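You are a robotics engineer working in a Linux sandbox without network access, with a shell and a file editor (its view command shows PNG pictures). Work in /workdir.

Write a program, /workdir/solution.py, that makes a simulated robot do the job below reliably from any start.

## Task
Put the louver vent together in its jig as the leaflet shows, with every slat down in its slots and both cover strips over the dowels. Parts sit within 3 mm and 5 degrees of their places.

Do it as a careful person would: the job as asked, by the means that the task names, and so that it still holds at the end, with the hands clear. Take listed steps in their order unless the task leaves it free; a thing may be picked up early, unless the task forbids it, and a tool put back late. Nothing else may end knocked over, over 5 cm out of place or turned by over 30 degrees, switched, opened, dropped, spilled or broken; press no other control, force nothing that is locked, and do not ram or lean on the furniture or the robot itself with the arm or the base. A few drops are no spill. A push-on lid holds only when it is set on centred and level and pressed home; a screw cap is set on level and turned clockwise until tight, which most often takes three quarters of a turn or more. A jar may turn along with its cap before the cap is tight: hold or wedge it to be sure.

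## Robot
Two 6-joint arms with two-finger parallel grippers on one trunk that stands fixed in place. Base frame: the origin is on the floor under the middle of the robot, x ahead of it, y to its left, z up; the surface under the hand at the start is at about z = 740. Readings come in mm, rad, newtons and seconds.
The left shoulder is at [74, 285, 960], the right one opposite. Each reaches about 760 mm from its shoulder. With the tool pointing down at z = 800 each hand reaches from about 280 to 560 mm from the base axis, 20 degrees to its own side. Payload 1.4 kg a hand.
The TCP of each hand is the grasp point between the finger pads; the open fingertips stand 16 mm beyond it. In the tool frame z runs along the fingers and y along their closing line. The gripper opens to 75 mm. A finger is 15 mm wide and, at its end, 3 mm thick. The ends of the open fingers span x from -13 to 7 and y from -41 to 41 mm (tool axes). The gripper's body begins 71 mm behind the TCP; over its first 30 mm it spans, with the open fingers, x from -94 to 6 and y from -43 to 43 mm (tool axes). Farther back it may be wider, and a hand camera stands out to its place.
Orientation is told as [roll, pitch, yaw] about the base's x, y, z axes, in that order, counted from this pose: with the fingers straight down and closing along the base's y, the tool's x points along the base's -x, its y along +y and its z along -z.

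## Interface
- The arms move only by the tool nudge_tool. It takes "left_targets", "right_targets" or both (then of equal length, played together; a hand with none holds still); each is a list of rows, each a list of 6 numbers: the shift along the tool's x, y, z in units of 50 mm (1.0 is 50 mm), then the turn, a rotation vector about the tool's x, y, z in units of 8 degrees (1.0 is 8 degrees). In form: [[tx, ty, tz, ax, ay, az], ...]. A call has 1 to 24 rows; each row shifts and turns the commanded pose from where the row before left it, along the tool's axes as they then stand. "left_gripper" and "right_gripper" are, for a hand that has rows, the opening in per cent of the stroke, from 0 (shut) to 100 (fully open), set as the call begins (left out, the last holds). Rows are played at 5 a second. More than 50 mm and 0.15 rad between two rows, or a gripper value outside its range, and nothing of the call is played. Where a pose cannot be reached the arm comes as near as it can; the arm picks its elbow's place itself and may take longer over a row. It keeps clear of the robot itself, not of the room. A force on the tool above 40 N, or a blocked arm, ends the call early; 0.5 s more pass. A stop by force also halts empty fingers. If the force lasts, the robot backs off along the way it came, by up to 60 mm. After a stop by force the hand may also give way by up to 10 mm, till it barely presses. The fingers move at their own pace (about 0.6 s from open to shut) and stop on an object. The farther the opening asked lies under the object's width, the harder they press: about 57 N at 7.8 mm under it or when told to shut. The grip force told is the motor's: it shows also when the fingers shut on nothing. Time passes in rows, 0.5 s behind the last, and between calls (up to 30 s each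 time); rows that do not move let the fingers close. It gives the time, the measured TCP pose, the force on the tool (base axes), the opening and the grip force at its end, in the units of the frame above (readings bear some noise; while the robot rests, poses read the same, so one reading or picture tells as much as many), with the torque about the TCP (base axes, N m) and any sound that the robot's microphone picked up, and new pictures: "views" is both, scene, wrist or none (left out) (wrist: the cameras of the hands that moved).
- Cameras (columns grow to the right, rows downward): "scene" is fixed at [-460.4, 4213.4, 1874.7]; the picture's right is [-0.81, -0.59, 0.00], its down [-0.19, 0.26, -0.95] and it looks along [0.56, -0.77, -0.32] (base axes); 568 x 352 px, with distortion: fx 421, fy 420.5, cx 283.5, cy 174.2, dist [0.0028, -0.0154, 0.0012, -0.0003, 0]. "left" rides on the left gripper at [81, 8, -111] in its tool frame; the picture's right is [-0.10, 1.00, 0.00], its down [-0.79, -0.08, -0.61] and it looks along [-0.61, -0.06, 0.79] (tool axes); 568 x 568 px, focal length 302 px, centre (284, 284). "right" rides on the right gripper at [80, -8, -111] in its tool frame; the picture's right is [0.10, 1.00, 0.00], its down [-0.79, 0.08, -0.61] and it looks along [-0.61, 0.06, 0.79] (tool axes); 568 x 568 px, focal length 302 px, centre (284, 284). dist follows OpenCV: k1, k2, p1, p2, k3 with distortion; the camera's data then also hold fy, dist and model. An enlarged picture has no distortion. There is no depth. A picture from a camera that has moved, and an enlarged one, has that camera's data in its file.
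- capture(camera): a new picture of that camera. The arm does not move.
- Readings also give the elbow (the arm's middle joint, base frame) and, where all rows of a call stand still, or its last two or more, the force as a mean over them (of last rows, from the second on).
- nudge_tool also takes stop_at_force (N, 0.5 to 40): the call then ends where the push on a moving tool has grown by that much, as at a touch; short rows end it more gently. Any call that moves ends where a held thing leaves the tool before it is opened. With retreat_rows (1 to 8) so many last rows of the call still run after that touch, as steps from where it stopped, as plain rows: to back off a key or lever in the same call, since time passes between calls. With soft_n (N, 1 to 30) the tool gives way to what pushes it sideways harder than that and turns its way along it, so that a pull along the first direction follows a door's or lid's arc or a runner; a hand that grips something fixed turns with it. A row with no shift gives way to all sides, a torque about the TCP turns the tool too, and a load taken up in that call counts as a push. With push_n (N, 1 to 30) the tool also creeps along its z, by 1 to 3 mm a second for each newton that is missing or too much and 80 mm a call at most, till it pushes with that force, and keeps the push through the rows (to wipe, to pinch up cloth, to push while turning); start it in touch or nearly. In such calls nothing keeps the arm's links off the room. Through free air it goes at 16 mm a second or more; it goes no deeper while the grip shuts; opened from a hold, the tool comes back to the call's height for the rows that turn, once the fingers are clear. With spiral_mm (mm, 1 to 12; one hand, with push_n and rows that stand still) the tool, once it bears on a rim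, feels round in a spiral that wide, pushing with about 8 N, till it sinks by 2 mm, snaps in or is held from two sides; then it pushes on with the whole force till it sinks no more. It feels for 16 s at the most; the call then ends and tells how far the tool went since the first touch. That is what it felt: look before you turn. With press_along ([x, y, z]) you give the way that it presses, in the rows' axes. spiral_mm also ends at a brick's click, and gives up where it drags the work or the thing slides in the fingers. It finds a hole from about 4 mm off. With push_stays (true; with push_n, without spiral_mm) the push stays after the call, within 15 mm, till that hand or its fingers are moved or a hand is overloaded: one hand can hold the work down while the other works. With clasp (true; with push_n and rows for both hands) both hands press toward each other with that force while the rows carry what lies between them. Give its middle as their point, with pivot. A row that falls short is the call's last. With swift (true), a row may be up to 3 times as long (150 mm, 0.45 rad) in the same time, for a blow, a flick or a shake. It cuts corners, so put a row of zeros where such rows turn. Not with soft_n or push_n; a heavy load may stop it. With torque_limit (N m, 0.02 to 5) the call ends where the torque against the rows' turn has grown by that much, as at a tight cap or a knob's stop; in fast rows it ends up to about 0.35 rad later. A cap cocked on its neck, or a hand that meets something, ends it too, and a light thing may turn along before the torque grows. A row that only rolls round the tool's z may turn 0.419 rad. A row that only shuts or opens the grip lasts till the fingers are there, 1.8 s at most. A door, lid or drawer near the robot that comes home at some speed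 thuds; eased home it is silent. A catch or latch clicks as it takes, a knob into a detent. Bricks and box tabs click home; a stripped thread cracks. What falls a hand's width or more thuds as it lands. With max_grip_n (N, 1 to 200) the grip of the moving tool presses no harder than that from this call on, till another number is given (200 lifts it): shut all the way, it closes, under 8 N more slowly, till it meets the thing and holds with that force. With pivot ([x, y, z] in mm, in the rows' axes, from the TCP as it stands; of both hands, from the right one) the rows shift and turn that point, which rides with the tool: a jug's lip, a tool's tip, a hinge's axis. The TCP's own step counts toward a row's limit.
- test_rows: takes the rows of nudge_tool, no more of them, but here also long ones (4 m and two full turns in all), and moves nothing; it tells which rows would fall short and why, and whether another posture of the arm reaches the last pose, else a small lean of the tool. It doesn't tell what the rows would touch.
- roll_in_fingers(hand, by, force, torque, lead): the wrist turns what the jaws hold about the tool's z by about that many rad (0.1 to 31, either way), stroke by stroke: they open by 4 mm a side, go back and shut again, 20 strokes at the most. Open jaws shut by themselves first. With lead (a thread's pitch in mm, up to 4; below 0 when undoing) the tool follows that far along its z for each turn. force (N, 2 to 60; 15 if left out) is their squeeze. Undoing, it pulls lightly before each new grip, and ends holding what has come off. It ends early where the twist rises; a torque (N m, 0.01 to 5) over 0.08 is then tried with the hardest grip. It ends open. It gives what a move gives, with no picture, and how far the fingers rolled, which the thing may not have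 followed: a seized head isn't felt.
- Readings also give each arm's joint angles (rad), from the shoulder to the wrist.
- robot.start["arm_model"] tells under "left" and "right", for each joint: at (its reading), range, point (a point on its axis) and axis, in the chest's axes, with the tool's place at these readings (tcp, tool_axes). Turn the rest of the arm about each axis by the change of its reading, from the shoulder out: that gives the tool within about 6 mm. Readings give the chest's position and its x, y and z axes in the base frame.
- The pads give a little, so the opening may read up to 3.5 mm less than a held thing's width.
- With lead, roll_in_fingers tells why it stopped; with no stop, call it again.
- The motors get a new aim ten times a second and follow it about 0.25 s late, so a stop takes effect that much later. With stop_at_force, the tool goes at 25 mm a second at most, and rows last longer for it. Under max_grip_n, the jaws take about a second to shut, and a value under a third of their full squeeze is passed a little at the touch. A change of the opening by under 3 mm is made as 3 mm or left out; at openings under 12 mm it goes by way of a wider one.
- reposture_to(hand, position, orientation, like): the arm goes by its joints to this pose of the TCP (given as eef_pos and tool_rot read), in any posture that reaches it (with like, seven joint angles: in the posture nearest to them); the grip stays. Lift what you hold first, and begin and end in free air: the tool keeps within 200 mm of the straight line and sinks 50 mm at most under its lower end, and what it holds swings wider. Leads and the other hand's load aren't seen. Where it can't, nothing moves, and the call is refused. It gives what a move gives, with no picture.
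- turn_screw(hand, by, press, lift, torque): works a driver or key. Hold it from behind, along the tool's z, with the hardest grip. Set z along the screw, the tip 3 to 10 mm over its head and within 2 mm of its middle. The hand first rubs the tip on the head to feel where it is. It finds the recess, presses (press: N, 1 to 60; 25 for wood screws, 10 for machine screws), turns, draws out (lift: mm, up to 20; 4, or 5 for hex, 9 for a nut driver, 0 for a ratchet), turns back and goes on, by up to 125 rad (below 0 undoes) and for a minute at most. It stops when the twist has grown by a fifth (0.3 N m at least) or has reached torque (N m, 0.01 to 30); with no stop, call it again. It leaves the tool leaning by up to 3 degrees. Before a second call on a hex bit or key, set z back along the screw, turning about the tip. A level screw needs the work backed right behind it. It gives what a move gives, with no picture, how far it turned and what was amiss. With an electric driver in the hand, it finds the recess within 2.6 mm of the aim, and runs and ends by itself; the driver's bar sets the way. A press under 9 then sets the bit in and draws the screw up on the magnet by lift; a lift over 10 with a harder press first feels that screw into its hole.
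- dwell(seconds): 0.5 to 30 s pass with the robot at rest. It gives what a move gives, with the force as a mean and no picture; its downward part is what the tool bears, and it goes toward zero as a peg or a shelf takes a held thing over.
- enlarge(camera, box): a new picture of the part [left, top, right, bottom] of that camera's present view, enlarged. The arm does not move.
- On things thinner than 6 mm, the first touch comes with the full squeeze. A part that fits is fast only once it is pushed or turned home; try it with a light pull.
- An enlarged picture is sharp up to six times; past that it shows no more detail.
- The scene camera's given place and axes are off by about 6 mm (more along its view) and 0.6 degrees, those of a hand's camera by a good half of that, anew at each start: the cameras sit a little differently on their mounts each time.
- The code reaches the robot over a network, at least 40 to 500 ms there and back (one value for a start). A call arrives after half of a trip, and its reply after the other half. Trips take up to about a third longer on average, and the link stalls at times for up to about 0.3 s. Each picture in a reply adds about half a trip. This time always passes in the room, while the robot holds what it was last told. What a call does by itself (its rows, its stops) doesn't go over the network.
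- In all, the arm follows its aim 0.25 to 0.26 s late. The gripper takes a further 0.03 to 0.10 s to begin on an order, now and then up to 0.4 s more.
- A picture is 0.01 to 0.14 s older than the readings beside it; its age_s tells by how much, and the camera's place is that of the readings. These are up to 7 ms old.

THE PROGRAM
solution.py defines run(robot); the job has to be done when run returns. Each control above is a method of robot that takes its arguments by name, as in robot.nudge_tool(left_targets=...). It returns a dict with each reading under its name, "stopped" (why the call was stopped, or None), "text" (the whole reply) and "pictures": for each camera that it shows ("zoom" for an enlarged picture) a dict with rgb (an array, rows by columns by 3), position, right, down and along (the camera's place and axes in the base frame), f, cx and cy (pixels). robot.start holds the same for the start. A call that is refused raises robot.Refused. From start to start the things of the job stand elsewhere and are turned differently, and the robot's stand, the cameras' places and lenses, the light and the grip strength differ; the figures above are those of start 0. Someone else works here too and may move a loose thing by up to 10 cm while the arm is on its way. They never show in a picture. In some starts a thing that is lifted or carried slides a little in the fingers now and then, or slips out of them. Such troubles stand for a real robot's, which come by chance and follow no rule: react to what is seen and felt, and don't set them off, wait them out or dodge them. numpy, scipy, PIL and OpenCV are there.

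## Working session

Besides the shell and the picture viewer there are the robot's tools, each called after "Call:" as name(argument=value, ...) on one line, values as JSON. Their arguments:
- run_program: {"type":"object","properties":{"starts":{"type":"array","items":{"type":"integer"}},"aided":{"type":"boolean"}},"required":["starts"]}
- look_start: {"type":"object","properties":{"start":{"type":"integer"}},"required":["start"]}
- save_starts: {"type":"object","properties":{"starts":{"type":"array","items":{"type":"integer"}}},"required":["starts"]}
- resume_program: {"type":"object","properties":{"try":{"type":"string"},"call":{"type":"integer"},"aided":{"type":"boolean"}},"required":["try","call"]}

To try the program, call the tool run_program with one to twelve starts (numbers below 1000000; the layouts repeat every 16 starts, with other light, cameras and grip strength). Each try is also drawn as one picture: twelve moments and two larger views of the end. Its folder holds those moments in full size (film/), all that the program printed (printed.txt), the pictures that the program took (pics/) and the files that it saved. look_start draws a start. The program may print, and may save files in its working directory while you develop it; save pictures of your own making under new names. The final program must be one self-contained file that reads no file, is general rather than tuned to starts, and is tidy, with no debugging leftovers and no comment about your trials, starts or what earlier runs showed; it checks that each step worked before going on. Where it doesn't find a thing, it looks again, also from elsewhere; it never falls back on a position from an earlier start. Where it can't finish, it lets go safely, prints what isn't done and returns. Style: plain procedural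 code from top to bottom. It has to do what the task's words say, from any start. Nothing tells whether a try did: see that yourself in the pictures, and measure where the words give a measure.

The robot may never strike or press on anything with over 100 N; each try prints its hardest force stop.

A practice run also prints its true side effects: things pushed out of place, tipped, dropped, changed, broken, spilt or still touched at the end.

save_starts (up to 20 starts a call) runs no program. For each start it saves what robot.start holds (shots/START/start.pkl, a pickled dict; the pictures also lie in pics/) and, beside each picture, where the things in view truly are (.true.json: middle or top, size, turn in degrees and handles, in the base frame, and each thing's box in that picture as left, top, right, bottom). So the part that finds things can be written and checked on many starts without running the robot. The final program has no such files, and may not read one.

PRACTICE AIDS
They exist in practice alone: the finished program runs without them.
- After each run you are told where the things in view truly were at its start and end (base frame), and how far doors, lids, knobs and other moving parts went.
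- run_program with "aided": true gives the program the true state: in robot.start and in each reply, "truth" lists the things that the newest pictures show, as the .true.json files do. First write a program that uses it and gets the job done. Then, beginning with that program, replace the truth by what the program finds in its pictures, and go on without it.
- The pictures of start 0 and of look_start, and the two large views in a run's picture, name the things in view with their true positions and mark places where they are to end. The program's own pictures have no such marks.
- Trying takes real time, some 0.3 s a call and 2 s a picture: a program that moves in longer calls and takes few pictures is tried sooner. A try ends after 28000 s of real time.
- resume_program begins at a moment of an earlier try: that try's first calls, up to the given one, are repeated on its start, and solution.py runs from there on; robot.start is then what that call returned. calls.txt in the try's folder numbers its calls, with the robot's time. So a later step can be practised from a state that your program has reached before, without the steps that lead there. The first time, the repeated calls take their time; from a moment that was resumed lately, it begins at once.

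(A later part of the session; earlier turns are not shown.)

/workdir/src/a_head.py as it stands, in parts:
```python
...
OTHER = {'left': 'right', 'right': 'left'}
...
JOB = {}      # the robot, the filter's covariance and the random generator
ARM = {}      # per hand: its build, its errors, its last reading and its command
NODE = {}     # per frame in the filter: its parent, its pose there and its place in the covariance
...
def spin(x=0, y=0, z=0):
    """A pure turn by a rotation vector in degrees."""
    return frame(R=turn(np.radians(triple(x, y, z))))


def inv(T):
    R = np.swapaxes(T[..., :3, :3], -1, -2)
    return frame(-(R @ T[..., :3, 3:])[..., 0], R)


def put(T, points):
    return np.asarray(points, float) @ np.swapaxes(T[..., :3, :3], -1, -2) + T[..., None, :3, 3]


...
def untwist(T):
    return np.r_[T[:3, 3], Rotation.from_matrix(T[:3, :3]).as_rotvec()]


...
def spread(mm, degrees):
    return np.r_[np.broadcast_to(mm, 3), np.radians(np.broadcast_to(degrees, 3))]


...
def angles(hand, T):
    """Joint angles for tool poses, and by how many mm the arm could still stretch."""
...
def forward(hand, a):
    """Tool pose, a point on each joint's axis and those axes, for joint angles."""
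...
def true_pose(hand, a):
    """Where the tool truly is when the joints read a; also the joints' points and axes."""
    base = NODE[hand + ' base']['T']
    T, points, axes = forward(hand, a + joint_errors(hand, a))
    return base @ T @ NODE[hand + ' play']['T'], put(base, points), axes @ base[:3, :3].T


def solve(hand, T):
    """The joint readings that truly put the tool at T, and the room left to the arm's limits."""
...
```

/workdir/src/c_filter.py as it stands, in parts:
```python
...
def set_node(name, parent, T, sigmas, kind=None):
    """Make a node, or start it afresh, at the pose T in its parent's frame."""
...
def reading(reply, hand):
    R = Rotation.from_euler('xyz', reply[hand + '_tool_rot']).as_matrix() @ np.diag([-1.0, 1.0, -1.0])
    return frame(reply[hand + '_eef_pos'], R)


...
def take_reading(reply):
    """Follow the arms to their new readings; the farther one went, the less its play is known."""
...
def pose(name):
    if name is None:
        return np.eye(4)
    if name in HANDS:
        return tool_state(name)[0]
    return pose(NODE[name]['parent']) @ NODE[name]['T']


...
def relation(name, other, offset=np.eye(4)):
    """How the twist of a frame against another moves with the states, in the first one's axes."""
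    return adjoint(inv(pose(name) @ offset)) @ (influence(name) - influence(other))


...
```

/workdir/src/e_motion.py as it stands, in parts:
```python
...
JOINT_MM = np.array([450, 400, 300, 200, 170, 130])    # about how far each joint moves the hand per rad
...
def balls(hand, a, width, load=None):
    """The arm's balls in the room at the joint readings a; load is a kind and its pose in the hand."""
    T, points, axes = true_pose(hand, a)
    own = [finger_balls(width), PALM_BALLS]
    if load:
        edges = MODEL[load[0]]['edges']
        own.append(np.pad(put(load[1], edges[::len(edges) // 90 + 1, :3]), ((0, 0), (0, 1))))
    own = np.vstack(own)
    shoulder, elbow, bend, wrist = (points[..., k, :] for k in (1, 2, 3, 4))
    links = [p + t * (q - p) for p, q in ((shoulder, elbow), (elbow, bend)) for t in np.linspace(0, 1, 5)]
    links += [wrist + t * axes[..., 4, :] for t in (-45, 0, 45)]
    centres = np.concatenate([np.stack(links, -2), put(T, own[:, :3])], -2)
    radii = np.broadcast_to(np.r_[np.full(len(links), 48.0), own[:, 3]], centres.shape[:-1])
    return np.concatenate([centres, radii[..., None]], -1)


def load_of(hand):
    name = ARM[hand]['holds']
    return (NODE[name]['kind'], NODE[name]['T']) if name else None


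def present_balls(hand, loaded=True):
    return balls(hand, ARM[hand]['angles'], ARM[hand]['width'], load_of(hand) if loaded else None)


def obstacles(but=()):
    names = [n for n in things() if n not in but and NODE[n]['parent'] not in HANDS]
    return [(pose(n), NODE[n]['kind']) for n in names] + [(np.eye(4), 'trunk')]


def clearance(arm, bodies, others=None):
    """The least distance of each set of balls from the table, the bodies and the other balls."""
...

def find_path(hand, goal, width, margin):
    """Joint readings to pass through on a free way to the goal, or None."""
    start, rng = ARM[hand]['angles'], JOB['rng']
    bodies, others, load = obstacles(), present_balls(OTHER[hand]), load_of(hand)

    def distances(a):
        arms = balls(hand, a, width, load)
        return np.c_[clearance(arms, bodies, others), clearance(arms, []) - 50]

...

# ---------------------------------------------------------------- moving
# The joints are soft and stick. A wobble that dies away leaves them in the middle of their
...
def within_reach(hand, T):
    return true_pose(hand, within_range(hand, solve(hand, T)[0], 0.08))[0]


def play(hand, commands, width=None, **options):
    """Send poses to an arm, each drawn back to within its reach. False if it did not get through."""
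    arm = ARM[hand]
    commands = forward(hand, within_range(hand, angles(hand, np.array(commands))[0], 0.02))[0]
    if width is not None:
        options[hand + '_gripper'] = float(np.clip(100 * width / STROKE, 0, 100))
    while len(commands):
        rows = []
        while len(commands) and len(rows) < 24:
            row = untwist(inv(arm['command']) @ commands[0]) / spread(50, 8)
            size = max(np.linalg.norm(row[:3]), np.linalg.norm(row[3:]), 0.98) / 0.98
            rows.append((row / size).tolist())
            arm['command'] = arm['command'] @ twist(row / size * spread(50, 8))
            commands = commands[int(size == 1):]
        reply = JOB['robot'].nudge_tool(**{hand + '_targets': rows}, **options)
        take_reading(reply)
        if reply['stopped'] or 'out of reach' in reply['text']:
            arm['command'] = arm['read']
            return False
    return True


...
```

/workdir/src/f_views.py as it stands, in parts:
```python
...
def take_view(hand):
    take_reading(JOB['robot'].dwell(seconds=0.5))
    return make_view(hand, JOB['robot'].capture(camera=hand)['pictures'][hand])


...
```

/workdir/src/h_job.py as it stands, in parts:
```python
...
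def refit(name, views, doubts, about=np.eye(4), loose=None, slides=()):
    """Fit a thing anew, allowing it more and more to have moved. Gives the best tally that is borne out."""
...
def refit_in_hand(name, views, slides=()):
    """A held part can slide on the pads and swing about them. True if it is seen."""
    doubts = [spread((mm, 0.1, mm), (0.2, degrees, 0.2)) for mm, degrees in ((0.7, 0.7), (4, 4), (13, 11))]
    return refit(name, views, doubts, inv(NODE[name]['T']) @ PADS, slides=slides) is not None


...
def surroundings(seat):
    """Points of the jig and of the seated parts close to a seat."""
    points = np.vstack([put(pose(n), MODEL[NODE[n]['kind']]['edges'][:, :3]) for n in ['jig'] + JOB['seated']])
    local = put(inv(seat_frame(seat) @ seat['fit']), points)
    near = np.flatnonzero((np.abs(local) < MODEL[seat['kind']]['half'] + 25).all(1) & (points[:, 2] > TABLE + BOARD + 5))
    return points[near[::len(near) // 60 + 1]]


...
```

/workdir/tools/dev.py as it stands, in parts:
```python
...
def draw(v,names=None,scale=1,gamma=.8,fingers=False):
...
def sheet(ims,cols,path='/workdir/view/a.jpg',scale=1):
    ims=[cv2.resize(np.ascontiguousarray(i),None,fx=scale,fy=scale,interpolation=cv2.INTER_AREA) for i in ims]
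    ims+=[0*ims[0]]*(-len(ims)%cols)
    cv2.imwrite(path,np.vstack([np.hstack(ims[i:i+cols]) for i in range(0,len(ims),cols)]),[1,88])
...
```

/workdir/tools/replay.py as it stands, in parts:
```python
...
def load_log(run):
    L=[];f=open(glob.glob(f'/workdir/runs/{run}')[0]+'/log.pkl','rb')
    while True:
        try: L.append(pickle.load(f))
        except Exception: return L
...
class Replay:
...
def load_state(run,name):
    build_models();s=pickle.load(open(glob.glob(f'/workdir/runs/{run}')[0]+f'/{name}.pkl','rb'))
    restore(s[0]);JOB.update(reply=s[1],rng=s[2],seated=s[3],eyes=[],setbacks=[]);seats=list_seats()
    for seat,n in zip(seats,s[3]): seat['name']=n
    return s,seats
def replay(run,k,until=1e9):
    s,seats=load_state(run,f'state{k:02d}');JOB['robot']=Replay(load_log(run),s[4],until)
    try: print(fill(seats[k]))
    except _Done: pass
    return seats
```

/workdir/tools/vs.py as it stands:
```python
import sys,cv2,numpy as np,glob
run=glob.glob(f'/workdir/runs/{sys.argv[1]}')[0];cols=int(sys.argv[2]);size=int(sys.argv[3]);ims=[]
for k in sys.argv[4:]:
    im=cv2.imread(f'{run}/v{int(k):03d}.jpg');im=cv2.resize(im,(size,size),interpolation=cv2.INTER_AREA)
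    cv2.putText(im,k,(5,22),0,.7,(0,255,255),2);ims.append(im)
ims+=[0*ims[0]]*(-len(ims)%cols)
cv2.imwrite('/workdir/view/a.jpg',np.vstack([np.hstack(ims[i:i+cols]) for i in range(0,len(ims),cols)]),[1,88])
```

```bash
cd /workdir/runs && awk '/SEAT 2/,0' 011_start8/trace.txt | cut -c1-170 | head -90
```

```text
[167] SEAT 2 left rail t=380 cpu=27
[168] LEG rail 2 right cost 3.8 tip [-15.9   0.    1.9] z [0.71, 0.0, -0.71] open 58 askew 0 lift 1.0 rel 54
[173]   refit rail 2 True v [43] moved [ 0.  -0.3 -0.2  0.  -0.   0.1] tally [53, 59, 0, 0]
[177]   refit rail 2 True v [45] moved [ 0.1 -0.2 -0.2 -0.2 -0.1  0. ] tally [58, 75, 11, 22]
[180]   settle r 2 [ 0.2  0.5  0.9  0.  -0.1  0.4]
[182]   grip r 0 -> 37.7 57.1N
[186]   refit rail 2 True v [46] moved [ 2.2 -0.1  2.   0.3 -0.2 -0.4] tally [44, 57, 5, 7]
[187] LEG rail 2 right cost 2.0 tip [-18.1  -0.1   0. ] z [0.71, 0.0, -0.71] lift 1.0 rel 54
[187]   park ['left']
[188] SETBACK in go : there is no free way
[189] LEG rail 2 right cost 3.0 tip [-18.1  -0.1   0. ] z [0.71, 0.0, -0.71] lift 1.0 rel 54
[189]   park ['left']
[189] SETBACK in go : there is no free way
[190] LEG rail 2 right cost 6.0 tip [-18.1  -0.1   0. ] z [0.71, 0.0, -0.71] lift 1.0 rel 54
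[190]   park ['left']
[190] SETBACK in go : there is no free way
[191] LEG rail 2 right cost 11.0 tip [-18.1  -0.1   0. ] z [0.71, 0.0, -0.71] lift 1.0 rel 54
[191]   park ['left']
[191] SETBACK in go : there is no free way
[192] LEG rail 2 right cost 11.8 tip [-18.1  -0.1   0. ] z [0.71, 0.0, -0.71] stop [ 490.4 -241.   759. ] aloft False
[197]   refit rail 2 True v [47] moved [-5.2  0.1 -2.7  0.   0.1  0. ] tally [56, 72, 11, 16]
[201]   grip r 56 -> 55.5 0.0N
[203] LEG rail 1 right cost 3.8 tip [-31.4   0.    1.9] z [0.71, 0.0, -0.71] open 58 askew 0 lift 1.0 rel 54
[207]   refit rail 1 True v [49] moved [-0.1  0.1 -0.4  0.   0.1 -0.2] tally [56, 60, 0, 0]
[210]   refit rail 1 True v [50] moved [-0.2 -0.4 -0.1  0.1  0.   0. ] tally [75, 94, 11, 22]
[214]   settle r 4 [ 1.1  0.   0.6 -0.  -0.   0.3]
[216]   grip r 0 -> 37.7 56.9N
[220]   refit rail 1 True v [51] moved [ 2.3  0.1 -0.3  0.  -0.1  0.4] tally [41, 56, 2, 4]
[221] LEG rail 1 right cost 1.8 tip [-33.7   0.2   2.3] z [0.71, -0.01, -0.71] lift 1.0 rel 54
[221]   park ['left']
[223] SETBACK in go : there is no free way
[224] LEG rail 1 right cost 2.8 tip [-33.7   0.2   2.3] z [0.71, -0.01, -0.71] lift 1.0 rel 54
[224]   park ['left']
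[224] SETBACK in go : there is no free way
[225] LEG rail 1 right cost 5.8 tip [-33.7   0.2   2.3] z [0.71, -0.01, -0.71] lift 1.0 rel 54
[225]   park ['left']
[225] SETBACK in go : there is no free way
[226] LEG rail 1 right cost 10.8 tip [-33.7   0.2   2.3] z [0.71, -0.01, -0.71] lift 1.0 rel 54
[226]   park ['left']
[226] SETBACK in go : there is no free way
[227] LEG rail 1 right cost 13.2 tip [-33.7   0.2   2.3] z [0.71, -0.01, -0.71] stop [432.9 -97.6 922.3] aloft True
[227]   park ['left']
[232] LEG rail 1 left cost 7.9 tip [-31.4   0.    1. ] z [0.57, 0.0, -0.82] open 58 askew 0 lift 0.0 rel 54
[237]   refit rail 1 True v [53] moved [ 1.2  0.5 -1.1  0.1  1.1  0.3] tally [39, 64, 11, 16]
[239]   settle l 2 [ 0.9 -1.3 -0.   0.1  0.2  0.1]
[241]   grip l 0 -> 37.7 57.0N
[242]   grip r 58 -> 57.7 0.0N
[245]   refit rail 1 True v [54] moved [-0.1 -0.3 -0.5 -0.5  1.  -0.3] tally [50, 66, 8, 12]
[246] LEG rail 1 left cost 0.2 tip [-31.3   0.1   1. ] z [0.59, 0.01, -0.81] lift 0.0 rel 54
[250]   settle l 2 [ 1.   0.3  0.4 -0.   0.1  0.1]
[256]   refit rail 1 True v [56, 57] moved [ 0.1 -0.  -0.1 -0.5  0.1 -0. ] tally [63, 81, 16, 25] [45, 65, 6, 12]
[260]   settle l 4 [ 0.5  1.2 -0.7 -0.1  0.2  0.1]
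[263]   off [ 0.6  1.9 -1.2  0.6  2.2 -3. ]
[263]   off [ 0.6  1.9 -1.2  0.6  2.2 -3. ]
[266]   refit rail 1 True v [59] moved [ 0.2 -0.2  0.6  0.1 -0.4 -0.2] tally [40, 50, 19, 25]
[266]   off [ 1.3  1.7 -1.   1.3  0.8 -0.7]
[267]   grip l 54 -> 53.6 0.0N
[274]   refit rail 1 True v [61, 63] moved [ 0.9  0.6 -0.6 -0.2 -0.  -0.2] tally [55, 65, 22, 28] [53, 61, 0, 0]
[274]   off [ 0.9  0.9 -0.6  0.9  0.2 -0.6]
[274] SEAT 3 right rail t=748 cpu=76
[275] LEG rail 2 right cost 0.0 tip [-0.7  0.  -3. ] z [0.0, 0.0, -1.0] open 58 askew 0 lift 0.0 rel 54
[279]   refit rail 2 True v [64] moved [ 2.  -1.1  2.2  0.1 -0.5  0.1] tally [46, 49, 11, 12]
[282]   settle r 3 [ 0.   0.7 -0.2  0.1  0.   0.1]
[284]   grip r 0 -> 37.7 56.8N
[288]   refit rail 2 True v [65] moved [-0.   0.   0.3 -0.   0.  -0.1] tally [15, 19, 0, 0]
[289] LEG rail 2 right cost 0.0 tip [-0.7 -0.  -3.3] z [0.0, 0.0, -1.0] lift 0.0 rel 54
[292]   settle r 2 [ 1.3  0.4  1.6  0.2  0.2 -0.1]
[298]   refit rail 2 True v [67, 68] moved [3.  0.1 0.  0.2 0.3 0.2] tally [54, 73, 20, 27] [17, 20, 0, 0]
[302]   settle r 4 [ 0.1 -0.4  1.6 -0.1 -0.   0.1]
[305]   off [-0.5 -1.1 -1.  -0.5 -1.6 -0.4]
[305]   off [-0.5 -1.1 -1.  -0.5 -1.6 -0.4]
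[308]   refit rail 2 True v [70] moved [-0.  -0.1  0.2 -0.1  0.2 -0.1] tally [32, 45, 19, 26]
[308]   off [-0.3 -0.5 -0.3 -0.3 -0.4 -0.4]
[309]   grip r 54 -> 53.6 0.1N
[315]   refit rail 2 True v [72, 73] moved [-0.4 -0.2 -0.3 -0.3 -0.1 -0.1] tally [46, 65, 22, 28] [42, 50, 10, 12]
[315]   off [-0.4 -0.  -0.5 -0.4 -0.4 -0.1]
[315] SEAT 4 far left dowel t=853 cpu=78
[316] LEG dowel 4 right cost 3.2 tip [16.3  0.  -4.2] z [-0.71, 0.0, -0.71] open 30 askew 0 lift 0.0 rel 26
[321]   refit dowel 4 True v [75] moved [ 0.   0.   0.1  0.   0.7 -0.2] tally [17, 20, 5, 5]
[325]   grip r 0 -> 8.5 57.1N
[329]   refit dowel 4 True v [76] moved [ 1.3  0.1 -0.9  0.  -0.2 -0.2] tally [14, 18, 5, 5]
[330] LEG dowel 4 right cost 2.2 tip [15.1 -0.1 -3.4] z [-0.71, -0.0, -0.7] lift 0.0 rel 24
[330]   park ['left']
[338]   settle r 3 [-0.3  0.3 -0.6 -0.1  0.1 -0. ]
[345]   refit dowel 4 True v [78, 80] moved [ 6.3  0.  -0.1 -0.  -0.2  0. ] tally [13, 15, 3, 3] [11, 14, 0, 3]
[349]   settle r 4 [ 2.2  0.2  0.7 -0.1  0.2  0.1]
[352]   off [10.4 15.5 34.9  7.5 11.3 34.7]
[354]   off [12.8 20.1 33.6  9.2 15.3 33.3]
[360]   refit dowel 4 False v [82] moved [0. 0. 0. 0. 0. 0.] tally [0, 15, 0, 5]
[360]   off [14.1 21.6 32.1 10.3 16.7 31.8]
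```

```bash
cd /workdir && cat > /tmp/t1.py <<'EOF'
exec(open('/workdir/tools/dev.py').read());exec(open('/workdir/tools/replay.py').read())
for run,sb in (('011_start14','sb0143'),('011_start1','sb0136'),('011_start1','sb0139'),('011_start8','sb0188')):
    s,seats=load_state(run,sb);hand,T=s[6][1][:2];width=ARM[hand]['width']
    goal = solve(hand, within_reach(hand, T))[0]
    print(run,hand,np.degrees(goal),np.degrees(ARM[hand]['angles']),width,T[:3,3],pose(hand)[:3,3],pose('leaflet')[:3,3],pose('left')[:3,3])
    bodies, others, load = obstacles(), present_balls(OTHER[hand]), load_of(hand)
    a=np.linspace(ARM[hand]['angles'],goal,12);arms=balls(hand,a,width,load)
    print(np.c_[clearance(arms, bodies),clearance(arms, [], others), clearance(arms, []) - 50].T.round())
    print([(n,clearance(arms,[(pose(n),NODE[n]['kind'])]).round()) for n in ('leaflet',)])
    print('trunk',clearance(arms,[(np.eye(4),'trunk')]).round())
    t=time.time();print([find_path(hand,goal,width,20) is not None for _ in range(3)],time.time()-t)
EOF
python3 /tmp/t1.py
```

```text
011_start14 right [ 70.92 -21.9   23.42  64.92 -41.74  66.76] [ -6.53 -30.92  41.57  59.58  39.47 -58.51] 37.4 [328.32 222.39 827.89] [ 610.36 -286.12  829.76] [702.68 114.36 872.49] [179.49 503.28 966.64]
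[[ 59.   6. -36. -42. -39. -28. -21. -13.  -9. -13.  -8.  11.]
 [ 59.  40.  23.   9.   0.  -5.  -4.   2.  11.  24.  41.  57.]
 [  9. -10. -27. -41. -50. -55. -54. -48. -39. -26.  -9.   7.]]
[('leaflet', array([ 59.,   6., -36., -42., -39., -28., -21., -13.,  11.,  24.,  41.,  57.]))]
trunk [59. 40. 23.  9.  0. -5. -4.  2. 11. 24. 41. 33.]
[False, False, False] 5.931180238723755
011_start1 right [  68.48  -20.39   21.48   71.13  -19.41 -107.67] [-13.23 -45.71  70.27  70.53  22.89  80.28] 37.8 [383.38 209.54 834.41] [ 475.03 -300.37  837.69] [733.08  52.68 872.52] [178.26 502.03 967.54]
[[ 37.  24.  -1.  -2.  -7.  -4.  -6. -10. -11.  -9.  -9.   7.]
 [ 62.  47.  32.  18.   7.  -1.  -2.   4.  14.  26.  41.  57.]
 [ 12.  -3. -18. -32. -43. -51. -52. -46. -36. -24.  -9.   7.]]
[('leaflet', array([62., 47., 32., 18.,  7., -1., -2.,  4., 14., 26., 41., 57.]))]
trunk [62. 47. 32. 18.  7. -1. -2.  4. 14. 26. 41. 57.]
[False, False, False] 6.485303163528442
011_start1 right [ 11.52 -48.34  81.04  55.77 -24.05 -84.93] [-13.23 -45.78  70.24  70.56  22.9   80.31] 37.8 [ 484.31 -333.75  815.02] [ 475.22 -300.37  838.28] [733.08  52.68 872.52] [178.25 502.45 967.88]
[[ 36.  22.  -0.  -2.  -8.  -8.  -0.   3.   8.  17.  28.  21.]
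 [ 62.  46.  31.  18.   9.   4.   1.   3.   8.  17.  28.  40.]
 [ 12.  -4. -19. -32. -41. -46. -49. -47. -42. -33. -22. -10.]]
[('leaflet', array([62., 46., 31., 18.,  9.,  4.,  1.,  3.,  8., 17., 28., 40.]))]
trunk [62. 46. 31. 18.  9.  4.  1.  3.  8. 17. 28. 40.]
[False, False, False] 3.950079917907715
011_start8 right [ 69.64 -18.28  16.58  70.16 -40.59  63.01] [-11.01 -45.85  67.76  75.29  43.2  -97.33] 37.7 [325.49 228.76 828.93] [ 486.46 -290.7   835.15] [667.68  97.13 872.43] [178.08 500.9  966.1 ]
[[ 64.  24.   3.  -2. -17. -24. -24. -16.  -9.  -6.  -6.  11.]
 [ 64.  40.  17.  -2. -17. -24. -24. -16.  -0.  16.  37.  58.]
 [ 14. -10. -33. -52. -67. -74. -74. -66. -50. -34. -13.   8.]]
[('leaflet', array([ 64.,  40.,  17.,  -2., -17., -24., -24., -16.,  -0.,  16.,  37.,  58.]))]
trunk [ 64.  40.  17.  -2. -17. -24. -24. -16.  -0.  16.  37.  30.]
[False, False, False] 5.925065994262695
```

```bash
cd /workdir && python3 - <<'EOF'
p='src/e_motion.py';s=open(p).read()
a=s.index("def find_path");b=s.index("# ---------------------------------------------------------------- moving")
s=s[:a]+'''def postures_between(hand, start, goal, wide, count=300):
    """Random postures near the way between two; in half of them the tool keeps the tilt of the nearer end."""
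    rng = JOB['rng']
    along = np.clip(rng.uniform(-0.25, 1.25, (count, 1)), 0, 1)
    T, end = (true_pose(hand, start + t * (goal - start))[0] for t in (along, np.round(along)))
    M = T @ inv(end)
    yaw = np.degrees(np.arctan2(M[:, 1, 0] - M[:, 0, 1], M[:, 0, 0] + M[:, 1, 1]))
    T[::2, :3, :3] = (spin(z=yaw) @ end)[::2, :3, :3]
    T[:, :3, 3] += rng.normal((0, 0, 50), 45, (count, 3)) * (wide, wide, min(wide + 0.3, 1.3))
    a, room = solve(hand, T @ spin(*rng.normal(0, (6, 6, 12), (count, 3)).T * wide))
    return a[room > 0]


def find_path(hand, goal, width, margin):
    """Joint readings to pass through on a free way to the goal, or None."""
    start = ARM[hand]['angles']
    bodies, others, load = obstacles(), present_balls(OTHER[hand]), load_of(hand)

    def distances(a):
        arms = balls(hand, a, width, load)
        return np.c_[clearance(arms, bodies, others), clearance(arms, []) - 50]

    def spare(a):
        """Near the two ends of the way the arm may be as close to things, and as low, as it is there."""
        from_ends = np.linalg.norm((a[:, None] - (start, goal)) * JOINT_MM, axis=2)
        return (distances(a) - np.minimum((at_ends - 3 + from_ends[..., None] / 7).min(1), margin)).min(1)

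    def free(a, b):
        return spare(np.linspace(a, b, int(np.linalg.norm((a - b) * JOINT_MM) / 18) + 3)).min() > 0

    nodes = np.array([start, goal])
    at_ends = distances(nodes)
    if free(start, goal):
        return nodes
    for wide in (0.4, 1, 1.6, 2.5):
        nodes = np.vstack([nodes, postures_between(hand, start, goal, wide)])
        room = spare(nodes)
        nodes, room = nodes[room > 0], np.minimum(room[room > 0], 25)
        apart = cdist(nodes * JOINT_MM, nodes * JOINT_MM) + 1
        costs = apart * (1 + apart / (4 * (room + room[:, None]) + 120))
        checked = np.zeros(costs.shape, bool)
        for _ in range(60):
            before, way = dijkstra(costs, indices=1, return_predecessors=True)[1], [0]
            while way[-1] > 1 or len(way) == 1:
                way.append(before[way[-1]])
            if way[-1] < 0:
                break
            for i, j in zip(way, way[1:]):
                if not checked[i, j] and not free(nodes[i], nodes[j]):
                    costs[i, j] = costs[j, i] = 0
                checked[i, j] = True
            if costs[way[:-1], way[1:]].all():
                for k in way[1:-1]:
                    if free(nodes[way[way.index(k) - 1]], nodes[way[way.index(k) + 1]]):
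                        way.remove(k)
                return nodes[way]
    return None


'''+s[b:]
open(p,'w').write(s)
EOF
cat > /tmp/t1.py <<'EOF'
exec(open('/workdir/tools/dev.py').read());exec(open('/workdir/tools/replay.py').read())
for f in sorted(glob.glob('/workdir/runs/011*/sb*.pkl')):
    run,sb=f.split('/')[-2],f.split('/')[-1][:-4]
    s,seats=load_state(run,sb)
    if s[6][0]!='go': continue
    hand,T=s[6][1][:2];width=ARM[hand]['width']
    goal = solve(hand, within_reach(hand, T))[0]
    t=time.time();w=find_path(hand,goal,width,20)
    print(run[4:],sb,None if w is None else (len(w),int(np.linalg.norm(np.diff(w,axis=0)*JOINT_MM,axis=1).sum()),int(true_pose(hand,w)[0][:,2,3].max())),round(time.time()-t,1),end=' | ')
EOF
python3 /tmp/t1.py
```

```text
start1 sb0096 (5, 1091, 980) 0.2 | start1 sb0136 (5, 897, 893) 0.1 | start1 sb0137 (4, 972, 954) 0.2 | start1 sb0138 (4, 893, 925) 0.1 | start1 sb0139 (4, 503, 890) 0.1 | start1 sb0140 (4, 876, 920) 0.1 | start1 sb0141 (5, 504, 882) 0.1 | start1 sb0173 (5, 1267, 916) 0.1 | start1 sb0174 (5, 1238, 899) 0.1 | start1 sb0175 (5, 1244, 882) 0.1 | start1 sb0176 (6, 1300, 884) 0.1 | start1 sb0177 (5, 667, 925) 0.4 | start1 sb0198 (2, 21, 836) 0.0 | start1 sb0203 (2, 696, 964) 0.0 | start14 sb0092 (3, 856, 970) 0.6 | start14 sb0096 (2, 139, 938) 0.0 | start14 sb0143 None 1.2 | start14 sb0144 None 1.4 | start14 sb0145 (4, 948, 970) 0.6 | start14 sb0146 None 1.3 | start14 sb0147 None 1.0 | start14 sb0148 None 1.0 | start14 sb0184 None 1.4 | start14 sb0185 None 1.5 | start14 sb0186 None 1.5 | start14 sb0187 None 1.5 | start14 sb0220 (4, 774, 912) 0.1 | start14 sb0221 (5, 783, 900) 0.1 | start3 sb0434 (2, 155, 966) 0.0 | start3 sb0492 (2, 291, 928) 0.0 | start3 sb0494 (2, 491, 916) 0.0 | start3 sb0496 (2, 615, 946) 0.0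 | start3 sb0498 (2, 268, 932) 0.0 | start3 sb0559 (2, 299, 974) 0.0 | start8 sb0141 (3, 1292, 1014) 0.2 | start8 sb0188 (5, 1158, 889) 0.1 | start8 sb0189 (5, 1086, 891) 0.1 | start8 sb0190 (6, 1154, 908) 0.1 | start8 sb0191 (5, 897, 912) 0.1 | start8 sb0223 (4, 963, 1014) 1.3 | start8 sb0224 (4, 917, 1052) 1.2 | start8 sb0225 None 1.6 | start8 sb0226 None 1.5 | 
```

```bash
cd /workdir/runs && grep -n "STOPPED\|TEXT" 011_*/trace.txt | cut -c1-220 | head -20; echo;  awk '/SEAT 2/,0' 011_start3/trace.txt | grep -v "free way\|park" | cut -c1-150 | head -24; python3 ../tools/vs.py 011_start8 3 480 75 76 78 80 81 82
```

```text
011_start1/trace.txt:94:[198]   TEXT left hand out of reach, approached as far as the arm can: row 22 (row 22: the arm would meet the robot's body; short by 3.0 mm and 0.017 rad)
011_start1/trace.txt:99:[203]   TEXT left hand out of reach, approached as far as the arm can: row 1 (row 1: the arm would meet the robot's body; short by 3.0 mm and 0.0 rad)
011_start14/trace.txt:37:[96]   TEXT right hand out of reach, approached as far as the arm can: row 21 (row 21: the arm would meet the robot's body; short by 4.0 mm and 0.017 rad)
011_start3/trace.txt:15:[55]   STOPPED stopped in row 10 (left hand): the held thing left the tool; the commanded pose is now the measured one
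011_start3/trace.txt:31:[98]   STOPPED stopped in row 8 (left hand): the held thing left the tool; the commanded pose is now the measured one
011_start3/trace.txt:86:[361]   TEXT heard: thud, thud
011_start3/trace.txt:100:[434]   TEXT right hand out of reach, approached as far as the arm can: row 12 (row 12: the arm would meet the robot's body; short by 4.0 mm and 0.035 rad)
011_start3/trace.txt:108:[492]   TEXT right hand out of reach, approached as far as the arm can: row 16 (row 16: the arm would meet the robot's body; short by 7.0 mm and 0.052 rad)
011_start3/trace.txt:111:[494]   TEXT right hand out of reach, approached as far as the arm can: row 3 (row 3: the arm would meet the robot's body; short by 5.0 mm and 0.035 rad)
011_start3/trace.txt:114:[496]   TEXT right hand out of reach, approached as far as the arm can: row 2 (row 2: the arm would meet the robot's body; short by 5.0 mm and 0.017 rad)
011_start3/trace.txt:117:[498]   TEXT right hand out of reach, approached as far as the arm can: row 2 (row 2: the arm would meet the robot's body; short by 3.0 mm and 0.035 rad)
011_start3/trace.txt:125:[559]   TEXT right hand out of reach, approached as far as the arm can: row 2 (row 2: the arm would meet the robot's body; short by 4.0 mm and 0.052 rad)
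011_start3/trace.txt:149:[702]   TEXT heard: thud

[335] SEAT 2 left rail t=592 cpu=72
[336] LEG rail 2 right cost 9.1 tip [-0.7  0.  -1.5] z [0.21, 0.0, -0.98] open 58 askew 0 stop [ 244.6 -113.   759. ] aloft False
[342]   refit rail 2 True v [98] moved [ 0.2  0.6  0.2 -0.  -0.2 -0. ] tally [38, 49, 7, 12]
[346]   grip r 0 -> 37.5 55.2N
[350]   refit rail 2 True v [99] moved [ 0.5 -0.  -1.4 -0.1 -0.1  0.1] tally [33, 50, 3, 3]
[351] LEG rail 2 right cost 8.8 tip [-1.1  0.  -0.1] z [0.21, 0.0, -0.98] stop [ 264.  -166.3  759. ] aloft False
[357]   refit rail 2 True v [100] moved [-0.3 -0.  -0.1  0.2 -0.   0. ] tally [54, 79, 16, 20]
[361]   TEXT heard: thud, thud
[361]   grip r 56 -> 55.7 0.0N
[363] LEG rail 2 left cost 0.2 tip [-16.1   0.   -1.5] z [0.21, 0.0, -0.98] open 58 askew 0 lift 0.0 rel 54
[369]   refit rail 2 False v [101] moved [0. 0. 0. 0. 0. 0.] tally [5, 51, 2, 14]
[373]   refit rail 2 False v [103] moved [0. 0. 0. 0. 0. 0.] tally [6, 68, 0, 22]
[373] SETBACK in take : the rail 2 was not where it had been
[374]   search ['rail 2']
[381]   find ['rail 2'] False [] v 104 105
[384]   find ['rail 2'] False [] v 104 106
[429]   find ['rail 2'] False [] v 104 119
[429] SETBACK in search : the rail 2 was not found
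[430]   search ['rail 2']
[434]   TEXT right hand out of reach, approached as far as the arm can: row 12 (row 12: the arm would meet the robot's body; short by 4.0 mm and 0.035
[434] SETBACK in go : the arm was stopped
[435]   search ['rail 2']
[442]   find ['rail 2'] False [] v 121 122
[446]   find ['rail 2'] False [] v 121 123[ WARN:0@0.031] global loadsave.cpp:275 findDecoder imread_('/workdir/runs/011_start8/v081.jpg'): can't open/read file: check file path/integrity
Traceback (most recent call last):
  File "/workdir/runs/../tools/vs.py", line 4, in <module>
    im=cv2.imread(f'{run}/v{int(k):03d}.jpg');im=cv2.resize(im,(size,size),interpolation=cv2.INTER_AREA)
                                                 ~~~~~~~~~~^^^^^^^^^^^^^^^^^^^^^^^^^^^^^^^^^^^^^^^^^^^^^
cv2.error: OpenCV(4.12.0) /io/opencv/modules/imgproc/src/resize.cpp:4208: error: (-215:Assertion failed) !ssize.empty() in function 'resize'
```

View /workdir/runs/011_start3/film.png

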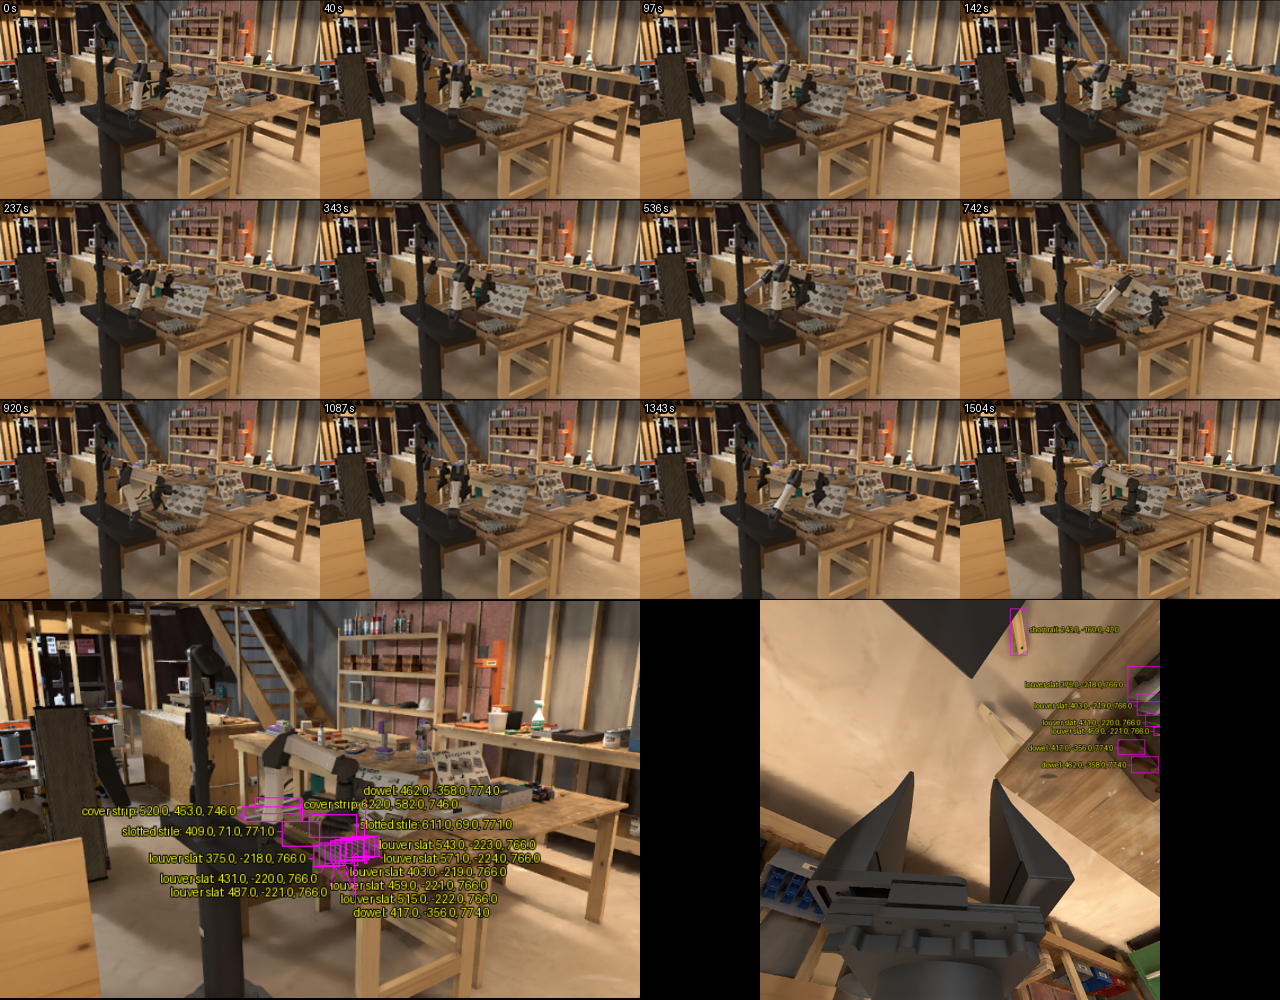

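```bash
cd /workdir && cat > /tmp/t1.py <<'EOF'
exec(open('/workdir/tools/dev.py').read());exec(open('/workdir/tools/replay.py').read())
for run in ('011_start1','011_start14','011_start3','011_start8'):
    load_state(run,'state00');L=load_log(run)
    for i,(n,k,q) in enumerate(L):
        if 'out of reach' in q.get('text',''):
            h='left' if 'left hand out' in q['text'] else 'right';T=reading(q,h);a=angles(h,T)[0];_,P,ax=forward(h,a)
            print(run[4:],i,h,len(k[h+'_targets']),np.degrees(a).round(),T[:3,3].round(),'z',T[:3,2].round(1),'cam',put(T,[(86,0,-120)])[0].round(),'wr',P[3].round(),'o',q[OTHER[h]+'_eef_pos'])
print(ARM['left']['links'],ARM['left']['shoulder'],ARM['left']['base'])
EOF
python3 /tmp/t1.py; sed -n 11,36p runs/011_start3/trace.txt | cut -c1-150; python3 tools/vs.py 011_start8 3 480 75 76 78 80 82
```

```text
start1 198 left 24 [-24. -97. 144.   3.  12. -13.] [323. 213. 823.] z [ 0.6 -0.1 -0.8] cam [180. 228. 858.] wr [ 206.  237. 1035.] o [378.9, -101.4, 1013.0]
start1 203 left 24 [ -7. -98. 147.   5.  19. -20.] [316. 309. 816.] z [ 0.6  0.3 -0.8] cam [183. 257. 852.] wr [ 206.  283. 1031.] o [379.0, -101.3, 1013.4]
start14 96 right 24 [  61. -130.  132.   47.   -4.    1.] [ 178. -105.  944.] z [ 0.4  0.5 -0.7] cam [ 102. -227.  977.] wr [ 109. -210. 1153.] o [261.1, 64.2, 815.0]
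start3 434 right 21 [ -14. -140.  124.   93.   33.  -44.] [ 153. -256.  966.] z [ 0.3  0.5 -0.8] cam [  53. -350. 1018.] wr [ 117. -314. 1198.] o [296.9, 420.0, 968.7]
start3 492 right 24 [  30. -118.  126.   69.    4.  -14.] [ 197. -219.  914.] z [ 0.2  0.2 -1. ] cam [ 118. -298. 1010.] wr [ 187. -226. 1158.] o [298.0, 419.1, 968.5]
start3 494 right 23 [  32. -118.  126.   69.    4.  -14.] [ 195. -216.  916.] z [ 0.2  0.2 -1. ] cam [ 118. -297. 1012.] wr [ 185. -223. 1160.] o [297.9, 419.1, 968.5]
start3 496 right 24 [  32. -118.  125.   70.    4.  -13.] [ 194. -215.  918.] z [ 0.2  0.2 -1. ] cam [ 117. -296. 1014.] wr [ 182. -223. 1162.] o [297.9, 419.1, 968.5]
start3 498 right 15 [  32. -120.  125.   70.    4.  -13.] [ 195. -214.  922.] z [ 0.2  0.2 -1. ] cam [ 116. -296. 1016.] wr [ 179. -225. 1165.] o [297.9, 419.1, 968.5]
start3 559 right 15 [  34. -135.  118.   92.    1.   -2.] [ 136. -245.  975.] z [ 0.2  0.2 -1. ] cam [  46. -314. 1069.] wr [ 121. -258. 1219.] o [298.2, 418.8, 969.2]
[264.05 252.2   74.07] (np.float64(19.972481067709126), np.float64(960.0)) [ 59.9 300.    0. ]
[43] LEG far stile left cost 6.6 tip [-22.8   0.    1.9] z [0.71, 0.0, -0.71] open 58 askew 0 lift 2.7 rel 54
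[47]   refit far stile True v [17] moved [ 0.4 -0.2 -0.1 -0.  -0.1  0.1] tally [76, 101, 0, 0]
[50]   refit far stile True v [18] moved [-0.4 -0.2  0.2 -0.   0.2 -0. ] tally [180, 217, 27, 35]
[54]   grip l 0 -> 37.5 54.6N
[55]   STOPPED stopped in row 10 (left hand): the held thing left the tool; the commanded pose is now the measured one
[55] SETBACK in glide : the arm was stopped
[57]   grip l 13 -> 13.1 0.1N
[57]   search ['far stile']
[64]   find ['far stile'] False [] v 19 20
[67]   find ['far stile'] True [('far stile', [508.0, 388.0, 759.0], -2)] v 19 21
[67] LEG far stile left cost 6.8 tip [-22.8   0.    1.9] z [0.71, 0.0, -0.71] open 58 askew 0 lift 2.7 rel 54
[71]   refit far stile True v [23] moved [ 0.2  0.2 -0.2 -0.  -0.1  0.2] tally [77, 104, 0, 0]
[75]   refit far stile True v [24] moved [-0.5 -0.1  0.3 -0.1  0.2 -0. ] tally [177, 212, 29, 38]
[78]   settle l 3 [-0.9 -0.1 -0.7  0.2 -0.2  0.2]
[80]   grip l 0 -> 37.5 55.2N
[84]   refit far stile True v [25] moved [ 1.9  0.1 -1.  -0.1  0.1  0.3] tally [40, 74, 4, 6]
[85] LEG far stile left cost 4.7 tip [-24.7   0.    2.9] z [0.71, -0.0, -0.71] lift 2.7 rel 54
[85]   park ['right']
[90]   settle l 2 [ 1.3 -1.2  2.5  0.2 -0.1 -0.1]
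[97]   refit far stile True v [27, 28] moved [-0.4 -0.2  0.5  0.  -0.2 -0.2] tally [75, 107, 12, 23] [48, 74, 4, 5]
[98]   STOPPED stopped in row 8 (left hand): the held thing left the tool; the commanded pose is now the measured one
[98] SETBACK in glide : the arm was stopped
[100]   grip l 13 -> 13.1 0.0N
[100]   search ['far stile']
[106]   find ['far stile'] False [] v 29 30
[109]   find ['far stile'] False [] v 29 31
```

View /workdir/view/a.jpg

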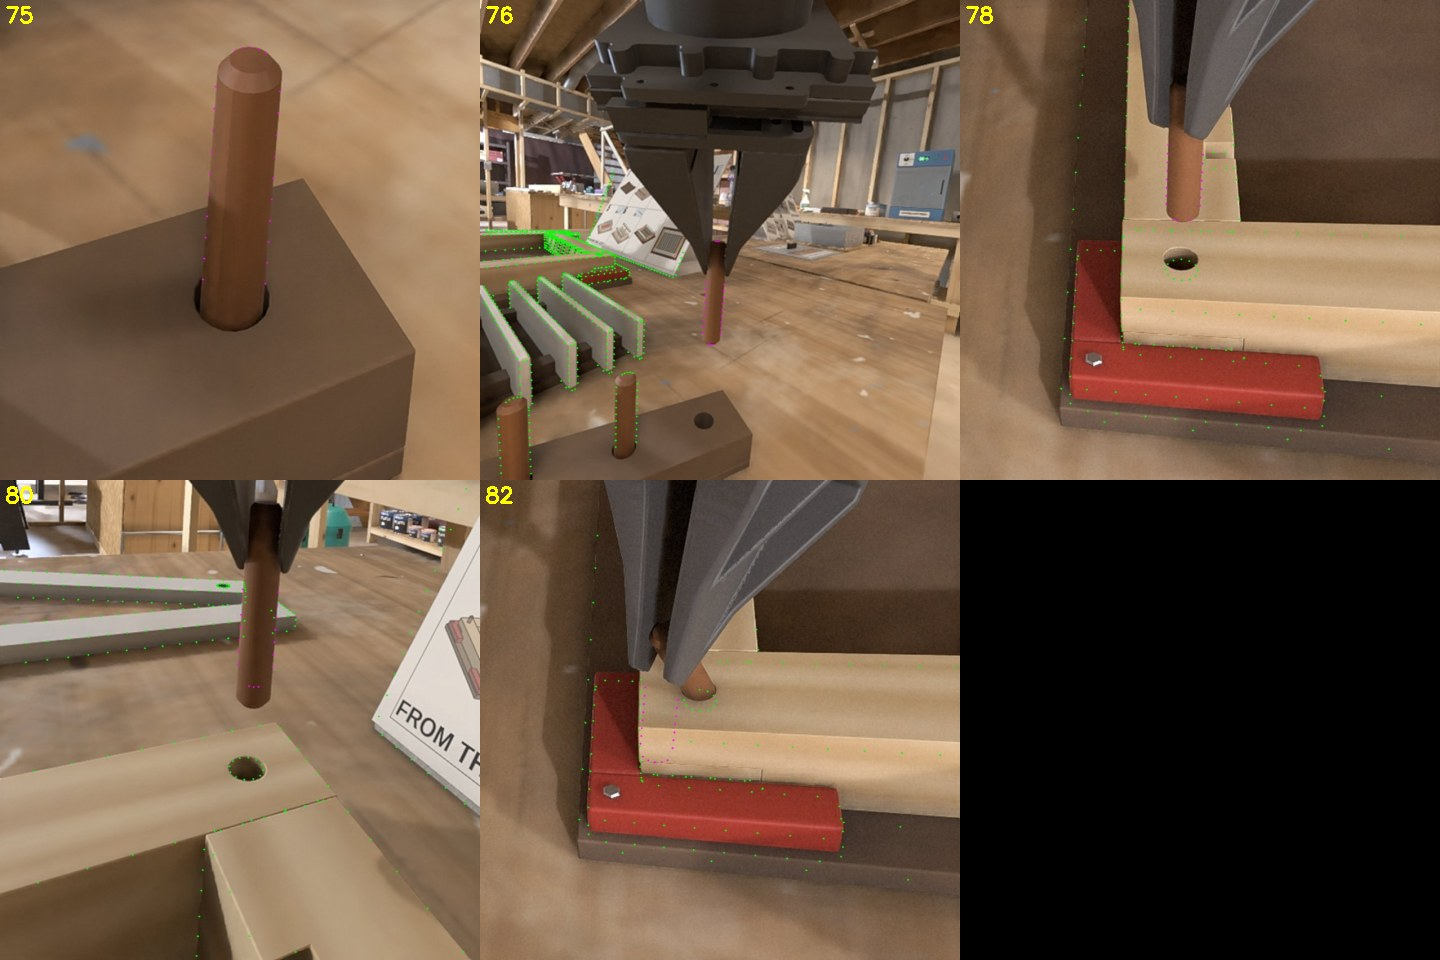

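```bash
cd /workdir && cat > /tmp/t1.py <<'EOF'
exec(open('/workdir/tools/dev.py').read());exec(open('/workdir/tools/replay.py').read())
def _dt(A,B): d=untwist(inv(A)@B);return np.r_[d[:3],np.degrees(d[3:])]
_m=measure;ims=[]
def measure(view,name,least=.42):
    cam=view['hand']+' camera';A=relation(name,cam);sd=np.sqrt(np.diag(A@JOB['P']@A.T));b=inv(pose(cam))@pose(name)
    t=_m(view,name,least)
    if t.sum()>0 and JOB['robot'].at>=338 and JOB['robot'].at<=346 and not name.startswith('slat'):
        print(JOB['robot'].at,view['hand'][0],int(view['f']),name,t.round().ravel(),'sd',sd[:3].round(1),'d',_dt(b,inv(pose(cam))@pose(name)).round(1))
    return t
_v=views_on
def views_on(*a):
    r=_v(*a)
    if 338<=JOB['robot'].at<=346: ims.append(draw(r[0],scale=1.3))
    return r
import types
_fp=find_path
s,seats=load_state('011_start8','state04');L=load_log('011_start8')
seat=seats[4];JOB['robot']=R=Replay(L,315,400)
def views_at(i,h,name,pts=()):
    R.at=i;return views_on(h,name,pts)
print([(i,L[i][0][:3]) for i in range(316,347)])
name='dowel 4'
v=views_at(318,'right',name);refit(name,v,[spread(.7,.3)],loose='block')
take_reading(L[325][2]);set_node(name,'right',inv(pose('right'))@pose(name),spread(1.5,1));ARM['right']['holds']=name
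R.at=327;refit_in_hand(name,[take_view('right')]);print(NODE[name]['T'])
for i in range(330,340): take_reading(L[i][2])
ar=surroundings(seat)
v1=views_at(339,'left',name,[ar]);v2=views_at(342,'right',name,[ar])
b=NODE[name]['T'];print(refit_in_hand(name,v1+v2),_dt(b,NODE[name]['T']))
sheet(ims,2)
EOF
python3 /tmp/t1.py
```

```text
[(316, 'dwe'), (317, 'nud'), (318, 'nud'), (319, 'dwe'), (320, 'cap'), (321, 'enl'), (322, 'nud'), (323, 'nud'), (324, 'nud'), (325, 'nud'), (326, 'nud'), (327, 'nud'), (328, 'dwe'), (329, 'cap'), (330, 'dwe'), (331, 'nud'), (332, 'nud'), (333, 'nud'), (334, 'nud'), (335, 'nud'), (336, 'nud'), (337, 'nud'), (338, 'nud'), (339, 'nud'), (340, 'dwe'), (341, 'cap'), (342, 'enl'), (343, 'dwe'), (344, 'cap'), (345, 'enl'), (346, 'nud')]
[[-0.7  -0.62  0.35 13.14]
 [-0.    0.5   0.87  0.15]
 [-0.71  0.61 -0.36 23.95]
 [ 0.    0.    0.    1.  ]]
341 l 301 far stile [19. 30.  6.  6.] sd [1.1 1.4 1.2] d [-1.5 -1.1 -1.2 -0.   0.1 -0.1]
341 l 301 jig [11. 34. 16. 22.] sd [0.4 0.7 0.8] d [ 0.1 -0.6 -0.1 -0.  -0.   0. ]
341 l 301 strip 1 [ 3. 43.  6. 11.] sd [0.5 0.6 0.8] d [0. 0. 0. 0. 0. 0.]
341 l 301 rail 1 [10. 40. 12. 18.] sd [0.3 0.6 0.7] d [0. 0. 0. 0. 0. 0.]
341 l 301 near stile [10. 16.  0.  0.] sd [0.7 0.3 0.8] d [-0.4 -0.2 -0.1  0.   0.  -0.1]
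342 l 1207 far stile [20. 28.  6. 10.] sd [0.5 0.2 0.6] d [-0.2 -0.1  0.   0.   0.  -0. ]
342 l 1207 jig [ 7. 32. 10. 18.] sd [0.2 0.5 0.5] d [0. 0. 0. 0. 0. 0.]
342 l 1207 rail 1 [ 6. 30. 12. 18.] sd [0.3 0.5 0.6] d [0. 0. 0. 0. 0. 0.]
344 r 301 strip 2 [ 83. 106.   6.  10.] sd [1.3 1.1 1.6] d [ 0.4  0.5 -2.8  0.2 -0.1 -0.1]
344 r 301 strip 1 [51. 65.  5.  7.] sd [0.4 0.7 0.4] d [ 0.1 -0.   0.2 -0.   0.  -0. ]
344 r 301 far stile [ 9. 15.  4.  6.] sd [0.6 0.8 0.7] d [ 0.1  0.5 -0.1 -0.   0.   0. ]
344 r 301 rail 1 [25. 33. 10. 12.] sd [0.4 0.5 0.5] d [-0.1 -0.   0.1  0.1  0.  -0. ]
345 r 599 strip 1 [32. 43.  5.  7.] sd [0.3 0.5 0.2] d [ 0.1  0.  -0.  -0.   0.  -0. ]
345 r 599 strip 2 [46. 58.  2.  5.] sd [0.3 0.5 0.2] d [ 0.2 -0.1 -0.   0.  -0.   0. ]
345 r 599 far stile [ 7. 12.  5.  6.] sd [0.4 0.3 0.5] d [-0.1  0.1 -0.1 -0.   0.   0. ]
345 r 599 rail 1 [19. 25.  9. 12.] sd [0.3 0.4 0.3] d [-0.1 -0.   0.   0.  -0.  -0. ]
345 l 1207 dowel 4 [14. 19.  0.  5.] sd [1.  1.3 0.7] d [-0.1  0.1 -0.1  0.  -0.  -0. ]
345 r 599 dowel 4 [15. 18.  5.  6.] sd [0.6 0.7 0.3] d [-0.3  0.2 -0.   0.  -0.1 -0. ]
345 l 1207 dowel 4 [13. 15.  5.  5.] sd [4.1 3.9 2.2] d [ 5.8  0.  -0.1  0.   0.   0.2]
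345 r 599 dowel 4 [11. 14.  0.  4.] sd [1.  0.8 0.4] d [ 0.4  0.3 -0.1 -0.  -0.1 -0.3]
345 l 1207 dowel 4 [13. 15.  2.  2.] sd [13.  11.9  6.9] d [ 6.1  0.2 -0.2  0.  -0.1 -0.1]
345 r 599 dowel 4 [11. 14.  0.  4.] sd [1.2 0.9 0.4] d [ 0.2  0.1 -0.  -0.  -0.1 -0.1]
True [-0.29  0.26 -0.14  0.   -0.09 -0.05]
```

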